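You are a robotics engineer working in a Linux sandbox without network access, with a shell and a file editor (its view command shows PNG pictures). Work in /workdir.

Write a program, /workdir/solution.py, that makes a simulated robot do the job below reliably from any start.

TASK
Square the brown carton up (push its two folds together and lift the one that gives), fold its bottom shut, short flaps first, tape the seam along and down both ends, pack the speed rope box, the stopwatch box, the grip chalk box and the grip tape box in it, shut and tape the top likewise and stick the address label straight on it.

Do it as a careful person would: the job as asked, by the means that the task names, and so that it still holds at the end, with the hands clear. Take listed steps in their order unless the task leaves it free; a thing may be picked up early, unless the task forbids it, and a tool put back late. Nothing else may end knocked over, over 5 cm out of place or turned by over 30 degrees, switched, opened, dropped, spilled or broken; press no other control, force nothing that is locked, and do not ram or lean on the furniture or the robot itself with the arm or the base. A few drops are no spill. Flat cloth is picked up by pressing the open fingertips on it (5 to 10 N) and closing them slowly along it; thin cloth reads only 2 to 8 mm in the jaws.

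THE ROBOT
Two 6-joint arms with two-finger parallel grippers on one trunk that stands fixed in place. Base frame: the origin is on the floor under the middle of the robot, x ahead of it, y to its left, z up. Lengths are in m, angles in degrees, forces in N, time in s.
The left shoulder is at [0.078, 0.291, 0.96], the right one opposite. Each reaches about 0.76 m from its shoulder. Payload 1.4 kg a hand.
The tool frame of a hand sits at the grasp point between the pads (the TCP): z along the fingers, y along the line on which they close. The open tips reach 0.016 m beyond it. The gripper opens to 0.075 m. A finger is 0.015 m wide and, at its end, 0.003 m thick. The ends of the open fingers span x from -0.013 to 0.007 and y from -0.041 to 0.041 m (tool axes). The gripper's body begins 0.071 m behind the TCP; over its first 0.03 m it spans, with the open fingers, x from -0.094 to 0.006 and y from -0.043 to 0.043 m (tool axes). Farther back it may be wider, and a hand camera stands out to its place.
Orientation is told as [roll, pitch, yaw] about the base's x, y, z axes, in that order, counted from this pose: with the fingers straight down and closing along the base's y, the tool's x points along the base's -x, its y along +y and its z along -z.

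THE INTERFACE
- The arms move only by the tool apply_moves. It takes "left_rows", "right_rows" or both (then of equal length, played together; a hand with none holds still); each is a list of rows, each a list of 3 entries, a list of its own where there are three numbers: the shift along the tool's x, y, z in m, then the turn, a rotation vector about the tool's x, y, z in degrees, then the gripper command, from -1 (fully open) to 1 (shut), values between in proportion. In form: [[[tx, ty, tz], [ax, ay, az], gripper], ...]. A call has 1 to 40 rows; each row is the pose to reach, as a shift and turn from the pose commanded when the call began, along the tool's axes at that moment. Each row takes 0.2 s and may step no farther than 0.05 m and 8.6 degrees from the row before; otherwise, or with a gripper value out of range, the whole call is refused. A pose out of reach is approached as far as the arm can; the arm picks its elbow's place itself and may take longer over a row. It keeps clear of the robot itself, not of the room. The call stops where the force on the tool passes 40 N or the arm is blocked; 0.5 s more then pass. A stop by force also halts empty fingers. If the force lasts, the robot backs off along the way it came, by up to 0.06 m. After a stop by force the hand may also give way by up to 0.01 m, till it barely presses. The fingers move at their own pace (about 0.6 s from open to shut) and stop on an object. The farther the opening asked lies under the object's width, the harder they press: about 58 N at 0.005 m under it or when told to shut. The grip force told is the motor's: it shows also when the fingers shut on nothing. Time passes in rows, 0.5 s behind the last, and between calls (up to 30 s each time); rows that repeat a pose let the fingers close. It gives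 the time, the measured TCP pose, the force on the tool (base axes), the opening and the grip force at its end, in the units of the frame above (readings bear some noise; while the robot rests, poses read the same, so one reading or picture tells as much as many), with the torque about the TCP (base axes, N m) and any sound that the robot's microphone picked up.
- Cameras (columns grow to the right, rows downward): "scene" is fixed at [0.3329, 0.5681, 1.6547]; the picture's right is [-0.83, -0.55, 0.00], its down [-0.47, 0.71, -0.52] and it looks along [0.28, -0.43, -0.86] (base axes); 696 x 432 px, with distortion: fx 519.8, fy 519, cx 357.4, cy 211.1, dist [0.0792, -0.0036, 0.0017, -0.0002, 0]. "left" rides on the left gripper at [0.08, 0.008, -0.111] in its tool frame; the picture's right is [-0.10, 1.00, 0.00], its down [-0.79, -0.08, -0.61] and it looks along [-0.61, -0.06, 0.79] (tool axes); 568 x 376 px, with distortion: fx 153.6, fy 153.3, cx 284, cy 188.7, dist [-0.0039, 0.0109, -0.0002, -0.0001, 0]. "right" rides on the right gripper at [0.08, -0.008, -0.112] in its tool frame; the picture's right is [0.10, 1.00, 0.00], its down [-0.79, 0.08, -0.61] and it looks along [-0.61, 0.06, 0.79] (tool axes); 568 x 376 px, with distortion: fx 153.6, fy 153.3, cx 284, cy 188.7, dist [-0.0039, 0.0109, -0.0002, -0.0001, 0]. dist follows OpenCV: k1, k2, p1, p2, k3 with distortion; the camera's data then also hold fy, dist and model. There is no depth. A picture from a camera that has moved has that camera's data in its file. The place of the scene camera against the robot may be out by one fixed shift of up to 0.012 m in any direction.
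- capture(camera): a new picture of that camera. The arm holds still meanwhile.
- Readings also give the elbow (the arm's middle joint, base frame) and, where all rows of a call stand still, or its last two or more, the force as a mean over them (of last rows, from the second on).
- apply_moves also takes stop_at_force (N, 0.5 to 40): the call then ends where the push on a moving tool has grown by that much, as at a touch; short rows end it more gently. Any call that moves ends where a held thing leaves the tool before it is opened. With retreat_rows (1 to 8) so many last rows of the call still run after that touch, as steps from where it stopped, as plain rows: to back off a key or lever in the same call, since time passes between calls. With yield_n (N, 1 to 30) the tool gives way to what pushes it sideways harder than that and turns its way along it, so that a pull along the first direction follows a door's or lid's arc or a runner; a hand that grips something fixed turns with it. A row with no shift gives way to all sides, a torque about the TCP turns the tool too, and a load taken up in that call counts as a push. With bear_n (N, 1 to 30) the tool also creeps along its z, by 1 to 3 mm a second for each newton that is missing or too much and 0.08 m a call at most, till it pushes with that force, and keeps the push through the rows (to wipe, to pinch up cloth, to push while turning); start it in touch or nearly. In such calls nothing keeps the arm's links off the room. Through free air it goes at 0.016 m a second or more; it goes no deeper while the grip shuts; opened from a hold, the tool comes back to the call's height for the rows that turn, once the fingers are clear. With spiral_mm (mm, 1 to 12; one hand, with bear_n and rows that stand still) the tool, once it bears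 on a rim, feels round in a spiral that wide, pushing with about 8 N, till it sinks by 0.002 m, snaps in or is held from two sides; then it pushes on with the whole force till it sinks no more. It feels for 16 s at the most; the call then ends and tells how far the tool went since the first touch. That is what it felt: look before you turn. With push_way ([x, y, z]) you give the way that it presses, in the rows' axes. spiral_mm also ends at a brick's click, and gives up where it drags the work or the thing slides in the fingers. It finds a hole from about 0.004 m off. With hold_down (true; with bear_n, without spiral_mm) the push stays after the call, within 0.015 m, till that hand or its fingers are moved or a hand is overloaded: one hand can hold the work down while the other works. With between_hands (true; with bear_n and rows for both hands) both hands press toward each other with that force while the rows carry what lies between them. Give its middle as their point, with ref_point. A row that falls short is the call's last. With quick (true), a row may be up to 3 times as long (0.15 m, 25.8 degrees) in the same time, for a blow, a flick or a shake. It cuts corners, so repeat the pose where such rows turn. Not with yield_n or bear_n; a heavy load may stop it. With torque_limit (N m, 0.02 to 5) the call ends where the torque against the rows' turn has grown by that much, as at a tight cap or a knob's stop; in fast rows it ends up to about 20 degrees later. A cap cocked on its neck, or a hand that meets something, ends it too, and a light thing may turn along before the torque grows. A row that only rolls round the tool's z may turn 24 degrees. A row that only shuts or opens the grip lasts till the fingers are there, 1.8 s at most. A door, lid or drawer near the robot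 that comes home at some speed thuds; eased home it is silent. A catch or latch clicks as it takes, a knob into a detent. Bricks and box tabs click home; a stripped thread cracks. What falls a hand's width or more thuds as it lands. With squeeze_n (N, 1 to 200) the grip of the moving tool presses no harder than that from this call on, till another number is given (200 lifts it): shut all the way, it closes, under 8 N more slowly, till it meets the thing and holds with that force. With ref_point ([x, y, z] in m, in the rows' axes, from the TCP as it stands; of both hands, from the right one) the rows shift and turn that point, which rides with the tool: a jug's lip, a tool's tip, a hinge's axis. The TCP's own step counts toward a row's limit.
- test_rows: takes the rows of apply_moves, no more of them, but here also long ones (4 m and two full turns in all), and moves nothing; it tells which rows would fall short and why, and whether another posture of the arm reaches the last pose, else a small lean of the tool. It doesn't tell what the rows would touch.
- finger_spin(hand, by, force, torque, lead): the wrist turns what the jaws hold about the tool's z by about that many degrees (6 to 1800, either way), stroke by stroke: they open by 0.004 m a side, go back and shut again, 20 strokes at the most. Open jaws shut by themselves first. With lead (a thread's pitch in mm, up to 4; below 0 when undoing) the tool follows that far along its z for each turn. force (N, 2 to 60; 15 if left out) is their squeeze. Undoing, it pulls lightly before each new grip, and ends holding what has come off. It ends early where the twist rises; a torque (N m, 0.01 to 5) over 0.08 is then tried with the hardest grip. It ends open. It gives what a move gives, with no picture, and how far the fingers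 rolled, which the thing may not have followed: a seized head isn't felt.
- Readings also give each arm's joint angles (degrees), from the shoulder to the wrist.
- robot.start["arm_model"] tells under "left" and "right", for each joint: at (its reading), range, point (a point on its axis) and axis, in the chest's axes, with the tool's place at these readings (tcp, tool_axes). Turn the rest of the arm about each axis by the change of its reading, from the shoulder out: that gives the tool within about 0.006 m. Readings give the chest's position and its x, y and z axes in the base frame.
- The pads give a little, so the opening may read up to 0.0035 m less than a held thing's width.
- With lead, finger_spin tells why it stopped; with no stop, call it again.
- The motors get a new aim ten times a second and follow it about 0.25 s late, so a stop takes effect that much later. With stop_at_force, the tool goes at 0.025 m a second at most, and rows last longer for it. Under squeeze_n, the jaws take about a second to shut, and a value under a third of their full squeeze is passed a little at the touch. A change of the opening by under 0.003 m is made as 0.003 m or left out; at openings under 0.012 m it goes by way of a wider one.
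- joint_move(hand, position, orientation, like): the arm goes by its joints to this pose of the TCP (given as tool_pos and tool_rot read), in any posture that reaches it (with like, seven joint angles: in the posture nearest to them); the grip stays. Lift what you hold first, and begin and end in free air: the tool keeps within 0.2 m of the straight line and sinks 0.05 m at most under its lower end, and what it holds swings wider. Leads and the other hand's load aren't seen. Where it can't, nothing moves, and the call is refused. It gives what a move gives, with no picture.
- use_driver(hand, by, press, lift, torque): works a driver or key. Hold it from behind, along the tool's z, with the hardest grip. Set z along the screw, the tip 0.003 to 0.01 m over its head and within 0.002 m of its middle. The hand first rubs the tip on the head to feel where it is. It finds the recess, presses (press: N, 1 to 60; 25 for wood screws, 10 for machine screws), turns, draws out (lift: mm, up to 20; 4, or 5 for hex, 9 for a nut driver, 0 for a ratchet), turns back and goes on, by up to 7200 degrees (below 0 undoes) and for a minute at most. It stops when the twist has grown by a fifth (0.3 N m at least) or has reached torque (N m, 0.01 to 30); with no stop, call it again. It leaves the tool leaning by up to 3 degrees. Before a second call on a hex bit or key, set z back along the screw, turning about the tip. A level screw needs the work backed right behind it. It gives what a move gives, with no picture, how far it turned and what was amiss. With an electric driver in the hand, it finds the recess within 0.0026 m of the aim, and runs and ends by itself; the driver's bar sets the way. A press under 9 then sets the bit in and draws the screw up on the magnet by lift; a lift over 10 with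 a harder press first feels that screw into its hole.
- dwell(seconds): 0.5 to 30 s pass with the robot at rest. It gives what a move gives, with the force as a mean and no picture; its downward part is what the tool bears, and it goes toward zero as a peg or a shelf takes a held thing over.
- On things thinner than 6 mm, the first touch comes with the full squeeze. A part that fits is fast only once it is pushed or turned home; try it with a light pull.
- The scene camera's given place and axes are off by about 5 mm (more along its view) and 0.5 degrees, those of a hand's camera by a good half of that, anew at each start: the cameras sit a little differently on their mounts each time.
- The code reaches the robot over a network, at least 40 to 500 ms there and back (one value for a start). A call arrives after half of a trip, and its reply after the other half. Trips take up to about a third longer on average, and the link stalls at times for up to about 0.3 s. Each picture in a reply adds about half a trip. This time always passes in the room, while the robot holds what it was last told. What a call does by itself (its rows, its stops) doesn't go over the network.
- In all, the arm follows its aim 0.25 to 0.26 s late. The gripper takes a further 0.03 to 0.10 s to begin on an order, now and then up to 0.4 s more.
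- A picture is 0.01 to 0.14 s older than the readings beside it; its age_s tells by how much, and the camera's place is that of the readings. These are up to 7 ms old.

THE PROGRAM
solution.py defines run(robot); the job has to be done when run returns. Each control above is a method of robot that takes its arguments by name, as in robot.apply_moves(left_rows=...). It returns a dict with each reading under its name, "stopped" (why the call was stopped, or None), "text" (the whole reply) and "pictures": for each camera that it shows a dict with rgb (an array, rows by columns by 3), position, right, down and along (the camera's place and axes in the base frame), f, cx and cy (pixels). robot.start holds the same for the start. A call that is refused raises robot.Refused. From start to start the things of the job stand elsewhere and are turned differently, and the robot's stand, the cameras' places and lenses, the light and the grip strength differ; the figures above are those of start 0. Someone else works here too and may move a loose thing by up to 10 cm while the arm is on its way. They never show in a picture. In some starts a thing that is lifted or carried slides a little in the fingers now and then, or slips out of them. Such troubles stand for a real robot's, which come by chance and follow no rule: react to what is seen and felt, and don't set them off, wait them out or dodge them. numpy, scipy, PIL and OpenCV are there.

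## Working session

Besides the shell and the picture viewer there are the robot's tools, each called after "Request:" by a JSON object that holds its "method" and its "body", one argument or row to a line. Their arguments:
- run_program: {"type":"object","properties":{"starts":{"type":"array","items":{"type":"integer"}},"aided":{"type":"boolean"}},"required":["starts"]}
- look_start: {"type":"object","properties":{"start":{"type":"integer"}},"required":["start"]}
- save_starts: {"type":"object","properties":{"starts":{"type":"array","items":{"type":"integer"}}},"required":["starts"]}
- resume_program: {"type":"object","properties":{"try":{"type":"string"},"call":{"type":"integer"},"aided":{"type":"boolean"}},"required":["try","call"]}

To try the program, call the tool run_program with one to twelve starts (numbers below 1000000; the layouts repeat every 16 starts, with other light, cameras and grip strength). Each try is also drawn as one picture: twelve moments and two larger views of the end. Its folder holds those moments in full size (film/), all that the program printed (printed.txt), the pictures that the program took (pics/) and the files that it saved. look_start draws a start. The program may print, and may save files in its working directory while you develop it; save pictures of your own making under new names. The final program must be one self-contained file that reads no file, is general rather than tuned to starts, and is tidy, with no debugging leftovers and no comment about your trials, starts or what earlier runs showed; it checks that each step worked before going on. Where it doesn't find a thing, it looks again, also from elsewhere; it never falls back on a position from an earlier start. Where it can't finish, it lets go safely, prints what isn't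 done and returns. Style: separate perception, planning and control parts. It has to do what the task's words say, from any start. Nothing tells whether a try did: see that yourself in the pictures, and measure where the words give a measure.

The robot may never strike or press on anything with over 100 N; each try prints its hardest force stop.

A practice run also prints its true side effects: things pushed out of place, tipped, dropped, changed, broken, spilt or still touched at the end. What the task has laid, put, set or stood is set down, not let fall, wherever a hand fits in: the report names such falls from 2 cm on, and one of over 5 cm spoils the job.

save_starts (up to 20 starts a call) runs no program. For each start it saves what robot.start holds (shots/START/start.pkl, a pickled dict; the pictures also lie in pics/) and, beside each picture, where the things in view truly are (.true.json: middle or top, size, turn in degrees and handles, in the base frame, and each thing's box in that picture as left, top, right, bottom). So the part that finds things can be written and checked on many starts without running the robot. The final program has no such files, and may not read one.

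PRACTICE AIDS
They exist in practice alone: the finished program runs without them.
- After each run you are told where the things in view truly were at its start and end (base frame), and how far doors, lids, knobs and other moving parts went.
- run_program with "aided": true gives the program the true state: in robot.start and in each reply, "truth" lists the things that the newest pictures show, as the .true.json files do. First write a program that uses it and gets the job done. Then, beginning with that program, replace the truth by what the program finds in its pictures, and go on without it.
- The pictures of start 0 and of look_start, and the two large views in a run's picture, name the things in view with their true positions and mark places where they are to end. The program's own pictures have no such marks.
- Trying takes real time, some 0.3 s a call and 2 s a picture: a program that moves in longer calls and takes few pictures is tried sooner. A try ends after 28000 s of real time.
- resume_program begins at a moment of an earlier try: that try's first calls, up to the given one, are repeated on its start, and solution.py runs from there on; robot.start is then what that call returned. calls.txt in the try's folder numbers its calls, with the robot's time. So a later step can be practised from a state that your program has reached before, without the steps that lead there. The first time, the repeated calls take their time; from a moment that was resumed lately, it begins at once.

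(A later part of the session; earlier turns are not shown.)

```bash
cd /workdir; cat dev/src/20_gestures.py
```

```text
# =====================================================================================
# Planning: how the hands stand to the things
# =====================================================================================

class Way:
    """A waypoint: the tool's pose, the jaws' opening, and the force to exert at a point given in the tool's frame.

    What is left out stays as it was. A loose pose may lean as far as it takes to be within reach."""

    def __init__(self, pose=None, jaws=None, push=None, at=TIP, loose=False):
        self.pose, self.jaws, self.push, self.at, self.loose = pose, jaws, push, at, loose

    def __add__(self, shift):
        """The same waypoint somewhere else, in free air."""
        return Way(self.pose + shift, self.jaws, FREE, loose=True)

    def pushing(self, force):
        return Way(self.pose, self.jaws, force, self.at, self.loose)

    def pose_for(self, arm):
        return arm.eased(self.pose) if self.loose else self.pose


def shifted(moment, shift):
    """A moment gives the waypoints of one hand or both by name."""
    return {hand: way + shift for hand, way in moment.items()}


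def at_tip(point, R):
    return Pose(point - R @ TIP, R)


def pinch(carton, wall, toward, angle=0.0, offset=0.04, lean=45.0):
    """The jaws across a flap, with the hand leaning along its edge to the side that `toward` points to."""
    flap = carton.hinge(wall) @ Pose(FREE, rx(-angle))
    s = np.sign(flap.R[:, 0] @ toward)
    return flap @ Pose((s * offset, 0, 0.055), axes((-s * sind(lean), 0, -cosd(lean)), s * X))


def side_pinch(carton, hand, wall, angle=0.0):
    """A long flap held by the hand from its own side."""
    return pinch(carton, wall, SIDE[hand] * carton.pose.R[:, 0], angle)


def end_pinch(carton, wall, angle):
    """A long flap held at its near end, so that the hand can turn it shut; a little farther on where it is spread toward the trunk."""
    return pinch(carton, wall, -carton.pose.R[:, 0], angle, 0.06 if wall == 3 and carton.upper[3] < -30 else 0.083, 68)


def off_the_end(carton, pose):
    """The shift that takes the fingertips at this pose out beyond the near end of the long flaps."""
    return -(carton.pose.local(pose.at(TIP))[0] + 0.11) * carton.pose.R[:, 0]


def towing_pinch(carton):
    return pinch(carton, 2, -carton.pose.R[:, 1], 0, 0, 20)


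class FlapPush:
    """A closed fingertip that shuts a flap (sign 1) or spreads it (-1).

    attitude(angle) is its rotation in the carton's frame, spot(angle) its place along the hinge and out from it."""

    def __init__(self, carton, wall, sign, attitude, spot=lambda angle: (0, 0.053)):
        self.carton, self.hinge, self.sign, self.attitude, self.spot = carton, carton.hinge(wall), sign, attitude, spot

    def normal(self, angle):
        return self.sign * self.hinge.R @ vec(0, cosd(angle), -sind(angle))

    def stand_off(self, angle, R):
        normal = self.normal(angle)
        return (0.001 + abs(normal @ R) @ (0.0075, 0.003, 0)) * normal

    def way(self, angle, moment=0.0, gap=0.0, beyond=0.0):
        R, normal, (along, radius) = self.carton.pose.R @ self.attitude(angle), self.normal(angle), self.spot(angle)
        point = self.hinge.at(along, (radius + beyond) * sind(angle), (radius + beyond) * cosd(angle))
        return Way(at_tip(point - self.stand_off(angle, R) - gap * normal, R), SHUT, moment / radius * normal, loose=True)

    def angle(self, pose, about):
        """The flap's angle that follows from the hand's pose."""
        _, inward, up = self.hinge.local(pose.at(TIP) + self.stand_off(about, pose.R))
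        return atand(inward, up)


def short_flap_push(carton, hand, aside=0.0):
    inward = -SIDE[hand] * X

    def attitude(angle):
        lean = np.interp(angle, (0, 90, 130, 150), (52, 45, 33, 20))
        return axes(sind(lean) * inward - cosd(lean) * Z, -Z - inward)

    return FlapPush(carton, 1 - SIDE[hand], 1, attitude, lambda angle: (-aside, np.interp(angle, (20, 110), (0.062, 0.05))))


def top_short_flap_pushes(carton):
    far = FlapPush(carton, 0, 1, lambda angle: ry(10) @ from_rpy(0, np.interp(angle, (0, 90, 128), (-36, -22, -15)), 90))
    return {"left": short_flap_push(carton, "left"), "right": far}


def long_flap_pushes(carton):
    return {"left": FlapPush(carton, 1, 1, lambda angle: axes((0.707, -0.55, -0.707), -Z), lambda angle: (0.022, 0.054)),
            "right": FlapPush(carton, 3, 1, lambda angle: axes((-0.2, 0.643, -0.766), -Z), lambda angle: (0.022, 0.054))}


def covering_push(carton):
    """The right fingertip on the long flap that the left hand has turned."""
    return FlapPush(carton, 1, 1, lambda angle: rz(90) @ from_rpy(0, -25, 0), lambda angle: (-0.015, 0.056))


def spreading_pushes(carton):
    return {hand: FlapPush(carton, 2 + SIDE[hand], -1,
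                           lambda angle, s=SIDE[hand]: from_rpy(s * np.interp(-angle, (0, 60, 90, 125), (6, 0, 0, 15)), -15, 0))
            for hand in HANDS}


def flaps_pushed(pushes, *arguments, **settings):
    return {hand: push.way(*arguments, **settings) for hand, push in pushes.items()}


def presser(carton):
    """The open fingertips on both short flaps."""
    return Way(carton.pose @ at_tip(vec(0, -0.018, 0.046), rz(90) @ from_rpy(0, -25, 0)), WIDE)


def astride(carton, angle, aside=False, force=0.0):
    """The open fingertips on both long flaps, near the end at which the tape is cut; set aside, they follow the left flap and push it."""
    span = 2 * (0.076 - 0.052 * sind(angle) + 0.002 * cosd(angle))
    point = vec(-0.06, aside * max(0, span - WIDE) / 2, 0.053 + 0.052 * cosd(angle))
    pose = at_tip(point, axes((sind(40), 0, -cosd(40)), -Z))
    return Way(carton.pose @ pose, min(span, WIDE), -force * carton.pose.R @ vec(0, cosd(angle), sind(angle)),
               pose.local(point + aside * min(span, WIDE) / 2 * Y))


def holding_down(carton):
    """The force of the hand astride the seam, a little along its fingers to spare the wrist."""
    return carton.pose.R @ vec(2.7, 0, -16)


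def steadying(carton):
    """A closed fingertip beside the tape, clear of the gun's way."""
    return Way(carton.pose @ at_tip(vec(-0.04, 0.052, 0.05), axes((0.433, -0.75, -0.5), -Z) @ rz(270)), SHUT, -12 * Z)


def by_the_sides(carton, point, pitch, force=0.0, gap=0.0, roll=40):
    """Both closed fingertips on the long walls, on the line across the carton through this point."""
    R = rz(carton.heading)
    return {hand: Way(at_tip(point - s * (0.08 + gap) * R[:, 1], R @ from_rpy(roll * s, pitch, 0)), SHUT, s * force * R[:, 1])
            for hand, s in SIDE.items()}


def fingertip_on(hand, point, push=FREE):
    return Way(at_tip(point, from_rpy(30 * SIDE[hand], -15, 0)), SHUT, push, loose=True)


class Squaring:
    """The left fingertip stops the left fold on the mat; the right hand pushes the other fold toward it and up.

    The flat carton gives only to a push at the height of its hinge, which is where the edge of one finger stands while the other
    rests on the mat. Once it is a little open, the fold is taken between the open fingertips."""

    FLAT = 2.0

    def __init__(self, carton):
        self.floor = Pose((*carton.hinge(3).at(0, 0, -carton.HINGE[3])[:2], MAT), rz(carton.pose.yaw))
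        self.facing, self.along = self.floor.R @ rz(90), self.floor.R[:, 0]
        self.flat = carton.shear < 15
        self.start = self.FLAT if self.flat else carton.shear

    def stop(self, gap=0.0, push=FREE):
        return Way(at_tip(self.floor.at(-0.104 - gap, 0, 0), self.facing @ from_rpy(-43, 0, 0)), SHUT, push, loose=True)

    def diagonal(self, shear):
        return self.floor.R @ unit(vec(0.2 + 0.15 * cosd(shear), 0, 0.15 * sind(shear)))

    def fold(self, shear, push=FREE, gap=0.0):
        if self.flat:
            jaws, roll, on_wall, at = 0.008, 40, vec(0.15 + gap, 0, 0), TIP + 0.007 * Y
        else:
            jaws, roll, at = 0.03, np.interp(shear, (90, 135), (36, 24)), TIP - 0.015 * Y
            on_wall = vec(0.137 + gap, 0, -np.interp(shear, (20, 50), (0.009, 0.004)) - gap * sind(shear))
        R = self.facing @ from_rpy(roll, -10 * (not self.flat), 0)
        return Way(Pose(self.floor.at(vec(0.1, 0, 0.0037) + ry(-shear) @ on_wall) - R @ at, R), jaws, push, at, loose=True)

    def raising(self, shear, force=4.0):
        """It takes a great force to break the flat carton open, and little afterward."""
        force = np.interp(shear, (17, 26, 40, 80), (force, min(force, 12), 8, 4)) if self.flat else min(4, 1.5 + (shear - self.start) / 12)
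        return {"left": self.stop(0, 0.85 * force * (self.diagonal(shear) @ self.along) * self.along - 8 * Z),
                "right": self.fold(shear, -force * self.diagonal(shear) - np.interp(shear, (self.FLAT, 6), (4, 0)) * Z)}

    def overbending(self, shear):
        """Pressed from above, the tube stays in place by itself."""
        return self.fold(shear, -1.2 * self.along - 5 * Z)

    def around(self, pressed=False):
        """Both hands a little way off the folds."""
        return {"left": self.stop(0.007, -8 * Z * pressed), "right": self.fold(self.start, -3 * Z * (pressed and self.flat), 0.012)}


class Erecting:
    """The right hand wedges the upper flap of the lying tube in its jaws, carries the tube tilted and stands it up over its far edge."""

    EDGE, DEPTH, SLOPE = vec(0, -0.077, -0.123), 0.031, 45
    STAGES = ((12, 0.1, 0), (22, 0.3, 0), (33, 0.7, 0.005), (33, 1, 0.005), (38, 1, 0), (50, 1, 0), (65, 1, 0), (80, 1, 0), (89, 1, 0))

    def __init__(self, lying, standing):
        self.lying = lying
        self.feet = [Pose((*pose.at(self.EDGE)[:2], MAT), rz(pose.yaw)) for pose in (lying.pose, standing.pose)]

    def tilted(self, tilt, share, lift):
        foot = self.feet[0].blend(self.feet[1], share)
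        R = foot.R @ rx(90 - tilt)
        return self.lying.but(pose=Pose(foot.p + lift * Z - R @ self.EDGE, R))

    def wedging(self, carton, tilt, opening=None):
        """The hand, no flatter than it can be, with the flap's edge on its lower finger."""
        angle = max(0, self.SLOPE - tilt)
        opening = opening or self.DEPTH * sind(angle) / cosd(angle)
        edge = carton.hinge(1) @ Pose(carton.FLAP * Z)
        return edge @ Pose(FREE, rx(angle)) @ (edge.inverse() @ side_pinch(carton, "right", 1) - opening / 2 * Y)

    def approach(self):
        out = self.lying.pose.R[:, 2]
        return [Way(self.wedging(self.lying, 0, opening) + far * out, opening) for opening, far in ((0.06, 0.04), (0.06, -0.002), (0.038, -0.004))]

    def ways(self):
        return [Way(self.wedging(self.tilted(*stage), stage[0]), SHUT, -np.interp(stage[0], (33, 50), (0, 2)) * Z) for stage in self.STAGES]


class Tumble:
    """A quarter turn of the carton away from the robot, held between the fingertips at its centre of mass."""

    CENTRE = vec(0, 0, -0.012)

    def __init__(self, carton, place):
        self.carton = carton
        self.start, self.place = [Pose(there.pose.at(self.CENTRE), rz(there.heading)) for there in (carton, place)]

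    def turned(self, angle, lift=0.0):
        base = self.start.blend(self.place, min(1, angle / 40))
        R = base.R @ ry(angle) @ self.start.R.T @ self.carton.pose.R
        height = -((self.carton.pose.local(self.carton.corners()) - self.CENTRE) @ R[2]).min()
        return self.carton.but(pose=Pose(vec(*base.p[:2], MAT + height + lift) - R @ self.CENTRE, R))

    def hold(self, angle, lift=0.0, force=9.0, gap=0.0):
        carton = self.turned(angle, lift)
        return by_the_sides(carton, carton.pose.at(self.CENTRE), min(angle, 85) - 70, force, gap)


class Taping:
    """The gun's way down the far end wall, along the seam and down the near one: rows of the roller's place along the
    seam and above the top, the gun's tilt, and the force along the seam and upward."""

    APPROACH = [(-0.14, 0.03, 80, 0, 0), (-0.135, -0.032, 85, 0, 0)]
    FIRST_WALL = [(-0.115, -0.032, 85, 5, 0), (-0.115, -0.005, 85, 5, 0), (-0.115, 0, 85, 1, 0), (-0.112, 0.024, 82, 0, 0)]
    FIRST_HALF = [(-0.09, 0.022, 80, 0, 0), (-0.09, 0.012, 80, 0, -5), (-0.04, 0.012, 80, 1, -5), (0, 0.012, 80, 1, -5)]
    SECOND_HALF = [(0.05, 0.012, 60, 1, -5), (0.09, 0.012, 45, 1, -5), (0.097, 0.012, 42, 0, -1), (0.125, 0.02, 38, 0, 0)]
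    LAST_WALL = [(0.125, -0.008, 36, 0, 0), (0.124, -0.022, 34, 0, 0), (0.115, -0.022, 34, -3.5, 0), (0.115, -0.043, 34, -3.5, 0)]
    CUT = [(0.115, -0.043, 42, -3, 0), (0.115, -0.043, 48, -3, 0), (0.117, -0.043, 55, -3, 0), (0.12, -0.043, 62, -3, 0)]

    def __init__(self, carton, grasp):
        self.top, self.grasp = carton.pose @ Pose(0.05 * Z, rz(180)), grasp

    def way(self, x, z, tilt, along, up):
        R = self.top.R @ np.column_stack([(-cosd(tilt), 0, -sind(tilt)), (-sind(tilt), 0, cosd(tilt)), Y])
        gun = Pose(self.top.at(x, 0, z) - R @ Gun.ROLLER, R)
        return Way(gun @ self.grasp, SHUT, self.top.R @ vec(along, 0, up), self.grasp.local(Gun.ROLLER))

    @staticmethod
    def leaving(tilt):
        return [(0.14, -0.043, tilt, 0, 0), (0.15, 0.03, 62, 0, 0)]

    def moments(self, rows, holder):
        """The gun's waypoints while the left hand holds the carton down against its pull."""
        return [{"right": self.way(*row), "left": holder.pushing(holder.push - 0.5 * row[3] * self.top.R[:, 0])} for row in rows]


# Where the tool stands in the frame of what it holds.
GUN_CARRYING_GRASP = Pose((-0.058, -0.0177, -0.005), from_rpy(0, -30, 0))
GUN_TAPING_GRASP = Pose((-0.062, -0.0177, -0.005), from_rpy(0, 20, 180))


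def box_grasp(box, offset, depth, lean):
    return at_tip(vec(offset, 0, box.size[2] / 2 - depth), from_rpy(0, lean, 0))


def box_holds(box):
    """Grasps with what they cost and the opening that they need, cheapest first. Skewed ones reach farther."""
    holds = []
    for lean, roll, twist, flip in itertools.product((0, -15, 15, 25, 35, 45, 50), (0, -10, 10, -20, 20), (0, -10, 10, -20, 20), (0, 180)):
        width = box.size[1] / cosd(twist) / cosd(roll)
        opening = width + (0.015 + 0.02 * sind(abs(lean))) * abs(sind(twist)) + 0.012
        height = max(box.size[2] - 0.02, 0.003 + opening / 2 * abs(sind(roll)) + 0.0075 * sind(abs(lean)))
        if opening <= WIDE and height + width / 2 * abs(sind(roll)) <= box.size[2] - 0.006:
            grasp = at_tip(vec(0, 0, height - box.size[2] / 2), rz(twist + flip) @ rx(roll) @ from_rpy(0, -lean, 0))
            holds.append((abs(lean) / 120 + (abs(roll) + abs(twist)) / 50, grasp, min(WIDE, opening + 0.01)))
    return sorted(holds, key=lambda hold: hold[0])


def box_drags(arm, box):
    """The side of a closed fingertip on a box's top, from all sides and with what each way costs."""
    outward = atand(*(box.pose.p - arm.base.p)[1::-1])
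    for lean, turn, spin in itertools.product((30, 38, 44, 50), range(-120, 121, 20), (90, -90)):
        out = rz(outward + turn) @ X
        R = rotation(lean * np.cross(out, Z)) @ from_rpy(0, 0, outward + turn + spin)
        yield lean / 60, box.pose.inverse() @ at_tip(box.pose.at(0, 0, box.size[2] / 2 + 0.002) - 0.008 * out * (not box.on_the_mat()), R)


def label_grasp(incline):
    return at_tip(vec(-0.03, 0, 0), axes((cosd(incline), 0, -sind(incline)), -Y))


class Packing:
    """The rope lies along the carton's left wall; the other boxes stand crosswise beside it, the lowest one last and in the middle.

    What is packed is given by name, in the carton's frame."""

    ORDER = ROPE, CHALK, TAPE, WATCH = "speed rope box", "grip chalk box", "grip tape box", "stopwatch box"
    PLACES = dict(zip(ORDER, ((-0.012, 0.008, 0), (0.037, -0.023, -90), (-0.037, -0.031, -90), (0, -0.033, -90))))
    FLOOR, TIPS = -0.043, -0.011

    def __init__(self, carton, packed=None):
        self.frame, self.packed = carton.pose, packed or {}
        self.level = max([0.036] + [box.corners()[:, 2].max() - self.FLOOR for box in self.packed.values()])

    @classmethod
    def grasp(cls, box):
        """Off the box's middle, so that the hand passes between the spread flaps."""
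        return box_grasp(box, -0.045, 0.014, 8) if box.name == cls.ROPE else box_grasp(box, cls.PLACES[box.name][1] - cls.TIPS, 0.012, -9)

    def room_beside_rope(self):
        return self.packed[self.ROPE].corners()[:, 1].min() + (Carton.WIDTH - Carton.BOARD) / 2

    def gap(self):
        """The middle and the width of the room between the two outer boxes."""
        if self.TAPE not in self.packed:
            return 0.0, 0.0
        near, far = self.packed[self.TAPE].corners()[:, 0].max(), self.packed[self.CHALK].corners()[:, 0].min()
        return np.clip((near + far) / 2, -0.02, 0.02), far - near

    def place(self, box, height=0.0, share=1.0, aside=0.0):
        x, y, yaw = self.PLACES[box.name]
        x += self.gap()[0] * (box.name == self.WATCH)
        return self.frame @ Pose((share * x, y + aside, self.FLOOR + box.size[2] / 2 + height), rz(yaw))

    def descent(self, box, grasp):
        """Waypoints from above the flaps to the floor; the last but one is just above the other boxes."""
        aside = 0.017 * (box.name != self.ROPE)
        stages = ((0.18, 0.5, aside), (0.1, 0.7, aside), (self.level + 0.014, 1, aside), (self.level + 0.01, 1, 0), (0.005, 1, 0))
        return [Way(self.place(box, *stage) @ grasp, SHUT, loose=True) for stage in stages]

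    def crosswise(self, y, z, lean=-9.0, jaws=None, x=0.0):
        return Way(self.frame @ at_tip(vec(x, y, self.FLOOR + z), from_rpy(0, lean, -90)), jaws, loose=True)

    def way_out(self, x=0.0):
        """The last waypoint gives the camera a view of all that is inside."""
        return [self.crosswise(self.TIPS, height, x=x) for height in (self.level + 0.03, 0.19)]

    def shove(self):
        """The open fingers' backs push the rope to the wall."""
        rows = ((-0.015, 0.19, -9), (-0.02, 0.08, -9), (-0.03, 0.029, -13), (0, 0.028, -6), (0.036, 0.027, 2), (0, 0.03, -4))
        return [self.crosswise(*row, WIDE, 0.012) for row in rows]

    def parting(self):
        """The shut fingertips above the gap between the outer boxes, and in it."""
        return [self.crosswise(-0.022, height, -12, SHUT, self.gap()[0]) for height in (self.level + 0.014, 0.023)]


def packing_pinch(carton):
    """The left hand holds the near short flap, against the shove."""
    return pinch(carton, 2, carton.pose.R[:, 1], 0, 0.055, 55)


def label_place(carton):
    """On the near long flap, with its long side along the seam."""
    return carton.pose @ Pose((0, -0.038, 0.05))


def label_press(place, x=0.025, y=0.0):
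    return Way(at_tip(place.at(x, y, 0), axes((0, -sind(50), -cosd(50)), -Z)), SHUT, FREE, loose=True)
```

```bash
cd /workdir; cat dev/src/08_seeing.py dev/src/12_tracking.py
```

```text
# =====================================================================================
# Perception: colours, edges, and fitting a model to pictures
# =====================================================================================

# Hue and its tolerance, then the ranges of saturation and brightness, all relative to the colour of the table.
COLOURS = {"card": (-51, 17, (0.17, 0.44), (-1.15, 9)), "tape": (-58, 12, (0.47, 9), (-1.6, 9)),
           "orange": (-42, 22, (0.24, 9), (-1.6, 9)), "red": (-2, 14, (0.35, 9), (-1.8, 9)),
           "purple": (63, 17, (0.18, 9), (-2.2, 9)), "blue": (132, 20, (0.18, 9), (-2.2, 9)),
           "green": (211, 10, (0.22, 9), (-2.2, 9)), "mat": (195, 8, (0.2, 0.85), (-2, 9)),
           "white": (0, 400, (-1, 0.15), (0.12, 9)), "dark": (0, 400, (-1, 0.3), (-9, -0.55)),
           "drawing": (-45, 25, (0.13, 9), (-2, 0.3))}
PRINTED = [colour for colour, _ in Box.KINDS.values()]
DAB = cv2.getStructuringElement(cv2.MORPH_ELLIPSE, (9, 9))


def within(values, low, high, blur):
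    return np.clip(0.5 + np.minimum(values - low, high - values) / blur, 0, 1)


def tints(rgb):
    """Red and blue against green, and brightness, on a logarithmic scale."""
    r, g, b = np.moveaxis(np.log(np.asarray(rgb, np.float32) + 8), -1, 0)
    return np.stack([r - g, b - g, (r + g + b) / 3], -1)


def sample(image, pixels, outside=0.0):
    flat = np.ascontiguousarray(pixels.reshape(len(pixels), -1, 2), np.float32)
    values = cv2.remap(image, flat, None, cv2.INTER_LINEAR, borderValue=(outside,) * 4)
    return values.reshape(pixels.shape[:-1] + image.shape[2:])


class View(Camera):
    """A picture with its camera, and with what the robot itself covers in it."""

    STEP = 4

    def __init__(self, picture, name):
        super().__init__(picture)
        self.name, self.rgb = name, np.ascontiguousarray(picture["rgb"], np.uint8)
        self.hidden = np.zeros(self.rgb.shape[:2], bool)
        self.angles, self.clear_to, self.neutral, self.cache = None, None, vec(-0.08, -0.02, 4.9), {}

    def coarse_rays(self):
        if "rays" not in self.cache:
            rows, columns = self.hidden.shape
            pixels = np.stack(np.meshgrid(np.arange(2, columns, self.STEP), np.arange(2, rows, self.STEP)), -1)
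            self.cache["rays"] = self.bearings(pixels).reshape(*pixels.shape[:2], 3)
        return self.cache["rays"] @ self.pose.R.T

    def mark_robot(self, balls):
        rays, centres, radii = self.coarse_rays(), balls[:, :3] - self.pose.p, balls[:, 3]
        along = rays @ centres.T
        covered = (along > 0) & ((centres ** 2).sum(1) - along ** 2 < radii ** 2)
        self.clear_to = np.where(self.hidden, np.float32(0), self.in_full(np.where(covered, along - radii, 9).min(-1)))
        self.clear_to = self.behind([TRUNK]).clear_to

    def in_full(self, depth):
        return cv2.resize(cv2.erode(depth.astype(np.float32), np.ones((3, 3), np.uint8)), self.hidden.shape[::-1],
                          interpolation=cv2.INTER_NEAREST)

    def behind(self, blocks):
        """This view with what these blocks cover taken as unseen."""
        rays, view = self.coarse_rays(), copy.copy(self)
        depth = Blocks(blocks).hits(self.pose.p, rays.reshape(-1, 3)).min(0, initial=9).reshape(rays.shape[:2])
        view.clear_to = np.minimum(self.clear_to, self.in_full(depth))
        return view

    def shows(self, points, pixels=None):
        """Which of these points lie in the picture and are not covered."""
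        pixels = self.project(points) if pixels is None else pixels
        return sample(self.clear_to, pixels) > np.linalg.norm(points - self.pose.p, axis=-1)

    def table_tints(self):
        rays = self.coarse_rays()
        points = self.pose.p + rays * ((TABLE - self.pose.p[2]) / np.minimum(rays[..., 2:], -1e-3))
        found = tints(self.rgb[2::self.STEP, 2::self.STEP])
        pale = np.hypot(found[..., 0] + 0.08, found[..., 1] + 0.02) < 0.16
        return found[pale & (abs(points[..., :2] - (0.54, -0.05)) < (0.14, 0.55)).all(-1) & self.shows(points)]

    def balance(self, neutral):
        """Takes over the camera's colour of the table, at the brightness that the table has in this picture."""
        table = self.table_tints()
        self.neutral, self.cache = np.r_[neutral[:2], np.median(table[:, 2]) if len(table) > 150 else neutral[2]], {}

    def tint(self):
        if "tint" not in self.cache:
            self.cache["tint"] = tints(cv2.GaussianBlur(self.rgb, (0, 0), 0.6)) - self.neutral.astype(np.float32)
        return self.cache["tint"]

    def likeness(self, material):
        """From 0 to 1, how much each pixel looks like this material."""
        if material not in self.cache:
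            red, blue, brightness = np.moveaxis(self.tint(), -1, 0)
            hue, tolerance, saturations, brightnesses = COLOURS[material]
            tolerance = tolerance + 22 * (self.rgb.max(-1) > 244)
            like = (within(wrap(np.degrees(np.arctan2(blue, red)) - hue), -tolerance, tolerance, 8)
                    * within(np.hypot(red, blue), *saturations, 0.08)
                    * within(brightness, *brightnesses, 0.25)).astype(np.float32)
            self.cache[material] = cv2.morphologyEx(like, cv2.MORPH_CLOSE, DAB) if material in PRINTED else like
        return self.cache[material]


def all_lines(blocks):
    return np.vstack([block.lines() for block in blocks])


class Edges:
    """Short pieces of a model's edges in one view, each with the picture's edges that lie across its normal."""

    PEAKS = 4

    def __init__(self, view, blocks, others, reach):
        self.view, lines = view, all_lines(blocks)
        counts = np.linalg.norm(lines[:, 1] - lines[:, 0], axis=1) * view.K[0, 0] / np.linalg.norm(lines.mean(1) - view.pose.p, axis=1)
        counts = np.where(counts < 2.5, 0, np.ceil(np.minimum(counts, 150) / 11)).astype(int)
        self.line = np.repeat(np.arange(len(lines)), counts)
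        self.share = np.concatenate([(np.arange(n) + 0.5) / n for n in counts])
        self.points = self.on(lines)
        along = (lines[self.line, 1] - lines[self.line, 0]) / counts[self.line, None] * 0.3
        self.pixels = view.project(self.points)
        self.tangent = view.project(self.points + along) - self.pixels
        length = np.linalg.norm(self.tangent, axis=1) + 1e-9
        self.normal = self.tangent[:, ::-1] * (-1, 1) / length[:, None]
        self.offsets, self.weights = np.zeros((2, len(self.line), self.PEAKS))
        self.gradient = np.zeros((len(self.line), 3))
        self.keep((length > 0.7) & (length < 20))
        if len(self.line):
            self.keep(view.shows(self.points[:, None], self.pixels[:, None] + vec(-3, 0, 3)[:, None] * self.normal[:, None]).all(1))
        sides = self.visible_sides(blocks, others) if len(self.line) else None
        if len(self.line):
            self.gradient = np.stack([((view.project(self.points + 1e-4 * axis) - self.pixels) * self.normal).sum(1) / 1e-4
                                      for axis in np.eye(3)], 1)
            self.measure(sides, reach)

    def on(self, lines):
        return lines[self.line, 0] + self.share[:, None] * (lines[self.line, 1] - lines[self.line, 0])

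    def keep(self, which):
        for name in ("line", "share", "points", "pixels", "tangent", "normal", "offsets", "weights", "gradient"):
            setattr(self, name, getattr(self, name)[which])

    def visible_sides(self, blocks, others):
        """Drops hidden pieces and seams within a plane; returns the materials on the two sides of the others."""
        view, scene = self.view, Blocks(blocks + others)
        rays = self.points - view.pose.p
        distance = np.linalg.norm(rays, axis=1)
        seen = scene.hits(view.pose.p, rays / distance[:, None]).min(0) > distance - 0.002
        self.keep(seen)
        if not seen.any():
            return None
        own = {block.material for block in blocks}
        kinds = np.array([block.material if block.material in own else "" for block in blocks + others])
        materials, normals, spots = [], [], []
        for side in (-0.8, 0.8):
            rays = view.bearings(self.pixels + side * self.normal) @ view.pose.R.T
            hits = scene.hits(view.pose.p, rays)
            block, depth = hits.argmin(0), hits.min(0)
            spots.append(view.pose.p + rays * np.minimum(depth, 9)[:, None])
            local = np.einsum("nj,njk->nk", spots[-1] - scene.p[block, 0], scene.R[block])
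            normals.append(scene.R[block, :, (abs(local) - scene.half[block, 0]).argmax(1)])
            materials.append(np.where(depth < 9, kinds[block], ""))
        flush = (abs((normals[0] * normals[1]).sum(1)) > 0.97) & (abs(((spots[0] - spots[1]) * normals[0]).sum(1)) < 0.003)
        real = (materials[0] != materials[1]) | (~flush & (materials[0] != ""))
        self.keep(real)
        return materials[0][real], materials[1][real]

    def measure(self, sides, reach):
        """Finds the strongest edges across each piece, weighted by how well the colours beside them fit."""
        half = int(np.clip(reach * np.median(np.linalg.norm(self.gradient, axis=1)), 3, 25)) + 3
        steps = np.arange(-half, half + 0.1, 0.5)
        grid = (self.pixels[:, None, None] + steps[:, None, None] * self.normal[:, None, None]
                + vec(-1.2, -0.4, 0.4, 1.2)[:, None] * self.tangent[:, None, None])
        profile = sample(self.view.tint(), grid).mean(2)
        slope = np.linalg.norm(profile[:, 2:] - profile[:, :-2], axis=-1)[:, 4:-4]
        middle, before, after = slope[:, 1:-1], slope[:, :-2], slope[:, 2:]
        weights = np.where((middle > before) & (middle >= after), middle ** 2 / (middle ** 2 + 0.04 ** 2), 0)
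        offsets = steps[6:-6] + 0.25 * np.clip((after - before) / (2 * middle - before - after + 1e-9), -1, 1)
        clear = self.view.shows(self.points[:, None, None], grid).all(2)
        weights *= clear[:, :-12] & clear[:, 12:]
        for material in set(np.concatenate(sides)) - {""}:
            likeness = sample(self.view.likeness(material), grid).mean(2)
            beside = [(likeness[:, :-12] + likeness[:, 2:-10]) / 2, (likeness[:, 10:-2] + likeness[:, 12:]) / 2]
            least = 0.5 if material in PRINTED else 0.15
            for own, other, like in zip(sides, sides[::-1], beside):
                weights[own == material] *= least + (1 - least) * like[own == material]
                weights[(own != material) & (other == material)] *= 1 - 0.85 * like[(own != material) & (other == material)]
        best = np.argsort(-weights, axis=1)[:, :self.PEAKS]
        self.offsets, self.weights = np.take_along_axis(offsets, best, 1), np.take_along_axis(weights, best, 1)


def match_edges(shifts, offsets, weights, blur):
    """For pieces shifted along their normals: how well each is matched, and the offset that draws it."""
    nearness = weights * np.exp(-0.5 * ((shifts[..., None] - offsets) / blur) ** 2)
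    matched = nearness.sum(-1)
    return matched, (nearness * offsets).sum(-1) / (matched + 1e-9)


def fit(vary, spread, views, others=(), reach=0.012, rounds=2):
    """The thing vary(x) that best fits the edges in the views, for x about as large as `spread`.

    It carries `support` (the share of its edges that were found), `score` and the uncertainty of x (`doubt`)."""
    x, spread, rng = np.zeros(len(spread)), np.asarray(spread, float), np.random.default_rng(0)
    for turn in range(rounds):
        blocks = vary(*x).blocks()
        edges = [Edges(view, blocks, list(others), reach / (1 + turn)) for view in views]
        lines = all_lines(blocks)
        motions = [(all_lines(vary(*(x + 0.01 * step)).blocks()) - lines) * 100 for step in np.diag(spread)]
        J = np.vstack([np.stack([(e.gradient * e.on(motion)).sum(1) for motion in motions], 1) for e in edges])
        offsets, weights = np.vstack([e.offsets for e in edges]), np.vstack([e.weights for e in edges])
        tries = rng.normal(size=(1 if turn else 16, len(x))) * (0 if turn else 0.7)
        tries[0] = 0
        for blur in (1.2, 1.0, 0.8, 0.8, 0.8) if turn else (3, 2.4, 2, 1.6, 1.3, 1.0, 1.0, 0.8, 0.8):
            matched, drawn = match_edges(tries @ J.T, offsets, weights, blur)
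            weight = matched / (matched + 0.15) / blur ** 2 / 3
            normal = np.einsum("sm,mi,mj->sij", weight, J, J, optimize=True) + np.eye(len(x))
            tries = np.linalg.solve(normal, ((weight * drawn) @ J - x / spread)[..., None])[..., 0]
        scores = (np.log(1 + matched / 0.15) - 0.5).sum(1) / 3 - 0.5 * ((tries + x / spread) ** 2).sum(1)
        best = scores.argmax()
        x = x + spread * tries[best]
    return vary(*x).but(support=np.minimum(matched[best], 1).sum() / (len(J) + 5), score=scores[best], pieces=len(J),
                        doubt=spread * np.sqrt(np.diag(np.linalg.inv(normal[best]))))


def search(thing, views, extent, turns, places=3, each=4):
    """Guesses at which the thing's colours fill its shape and end there, within an extent (x, y) about its pose and among these turns.

    Yields some guesses for each of the best places."""
    cell, layer = 0.005, 0.025
    parts = [(b.material, b.inner_points(0.012) - thing.pose.p * (1, 1, 0)) for b in thing.marks()]
    reach = int(max(np.linalg.norm(points[:, :2], axis=1).max() for _, points in parts) / cell) + 7
    xs, ys = [np.arange(-int(half / cell) - reach, int(half / cell) + reach + 1) * cell for half in extent]
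    plane = np.stack(np.meshgrid(xs, ys, [0], indexing="ij"), -1)[:, :, 0] + thing.pose.p * (1, 1, 0)
    slices = {}
    for material, points in parts:
        for level in set(np.round(points[:, 2] / layer)):
            slices.setdefault((material, level), []).append(points[np.round(points[:, 2] / layer) == level])
    scores = np.zeros((len(turns), len(xs) - 2 * reach, len(ys) - 2 * reach))
    for (material, _), points in slices.items():
        points = np.vstack(points)
        level, votes, seen = plane + Z * points[:, 2].mean(), 0, 0
        for view in views:
            pixels = view.project(level)
            shows = view.shows(level, pixels)
            votes, seen = votes + shows * sample(view.likeness(material), pixels), seen + shows
        votes = ((votes + 0.1) / (seen + 1)).astype(np.float32)
        for k, turn in enumerate(turns):
            cells = np.round((points @ rz(turn).T)[:, :2] / cell).astype(int) + reach
            stamp = np.zeros((2 * reach + 1, 2 * reach + 1), np.float32)
            np.add.at(stamp, tuple(cells.T), 1)
            ring = np.subtract(*[cv2.dilate(np.sign(stamp), np.ones((size, size))) for size in (11, 7)])
            scores[k] += cv2.matchTemplate(votes, stamp - ring * np.float32(0.5 * len(points) / ring.sum()), cv2.TM_CCORR)
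    scores /= sum(len(points) for _, points in parts)
    for _ in range(places):
        guesses, around = [], np.unravel_index(scores.argmax(), scores.shape)[1:]
        for _ in range(each):
            k, i, j = np.unravel_index(scores.argmax(), scores.shape)
            guesses.append(thing.varied(xs[i + reach], ys[j + reach], turns[k]).but(filled=scores[k, i, j]))
            scores[abs(np.array(turns) - turns[k]) < 16, max(i - 3, 0):i + 4, max(j - 3, 0):j + 4] = 0
        scores[:, max(around[0] - 12, 0):around[0] + 13, max(around[1] - 12, 0):around[1] + 13] = 0
        yield guesses


def hulls(things):
    return [block for thing in things for block in thing.hull()]


def by_score(thing):
    return thing.score


def find(thing, views, extent, turns, known=(), each=4):
    """The thing where the views show it, within an extent about its pose and at one of these turns from it; or None."""
    others, fits = hulls(known), []
    for guesses in search(thing, [view.behind(others) for view in views], extent, turns, each=each):
        fits += [fit(guess.varied, (0.011, 0.011, 9), views, others, 0.02) for guess in guesses]
        fits += [fit(max(fits, key=by_score).varied, (0.011, 0.011, 9), views, others, 0.016)]
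        if max(fits, key=by_score).support > 1.3 * thing.SUPPORT:
            break
    best = max(fits, key=by_score)
    return best if best.support > thing.SUPPORT else None


# =====================================================================================
# Perception: following the things through the job
# =====================================================================================


def recognise(guesses, views, known, extent=0.12, turns=30):
    """The best fit at one of the guesses or within an extent about the first; None if the views do not bear it out."""
    others = hulls(known)
    fits = [fit(guess.varied, (0.008, 0.008, 5), views, others, 0.016) for guess in guesses]
    for k, form in enumerate([guesses[0]] + guesses[0].other_forms()):
        found = find(form, views, (extent, extent), np.arange(-turns, turns + 1, 6), known, each=2)
        fits += [found.but(score=found.score - 2 * k)] if found else []
    best = max(fits, key=by_score)
    return best if best.support > best.SUPPORT else None


def edge_score(blocks, views, others):
    """How well the views bear out the edges of these blocks, just where they are."""
    edges = [Edges(view, blocks, others, 0.004) for view in views]
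    offsets, weights = np.vstack([e.offsets for e in edges]), np.vstack([e.weights for e in edges])
    matched = match_edges(np.zeros(len(offsets)), offsets, weights, 1.3)[0]
    return (np.log(1 + matched / 0.15) - 0.5).sum() / 3


def fit_carton(carton, views, known, flaps):
    """The carton with its shear and these upper flaps as the views show them. Each flap has a range of angles."""
    others = hulls(known)
    for wall, (low, high) in flaps.items():
        rest = others + [block for k, block in enumerate(carton.blocks()) if k != 4 + wall]
        carton = carton.folded({wall: max(np.arange(low, high + 1, 5), key=lambda angle: edge_score([carton.flap(wall, angle)], views, rest)
                                          - min(abs(angle - carton.upper[wall]) / 15, 2))})

    def vary(x, y, yaw, shear, *bends):
        bent = carton.folded({wall: carton.upper[wall] + bend for wall, bend in zip(flaps, bends)})
        return bent.sheared(carton.shear + shear, 3).varied(x, y, yaw)

    return fit(vary, (0.004, 0.004, 2, 3) + (4,) * len(flaps), views, others, 0.01)


def fit_in_hand(thing, tool, views, others):
    """A thing, given in the tool's frame, where it has slid to between the jaws."""
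    def vary(x, y, z, *turn):
        return thing.but(pose=tool @ Pose((x, y, z), rotation(turn)) @ thing.pose)

    found = fit(vary, (0.005, 0.001, 0.005, 1, 6, 1), views, others, 0.016)
    return found.but(pose=tool.inverse() @ found.pose)


def tape_track(carton, stretch):
    """Points across the tape's way (rows), from the near end wall (below -0.103) over the top to the far one, and their normals."""
    along, across = np.meshgrid(np.arange(*stretch, 0.005), (-0.058, -0.045, -0.008, 0.008, 0.045, 0.058), indexing="ij")
    down = np.maximum(0, abs(along) - 0.103)
    points = np.stack([np.clip(along, -0.103, 0.103), across, 0.05 - down], -1)
    return carton.pose.at(points), np.where(down[:, :1] > 0, np.sign(along[:, :1]) * X, Z) @ carton.pose.R.T


def fit_contents(carton, views, packed):
    """The packed boxes, which are given and returned in the carton's frame, where the views show them."""
    return packed
```

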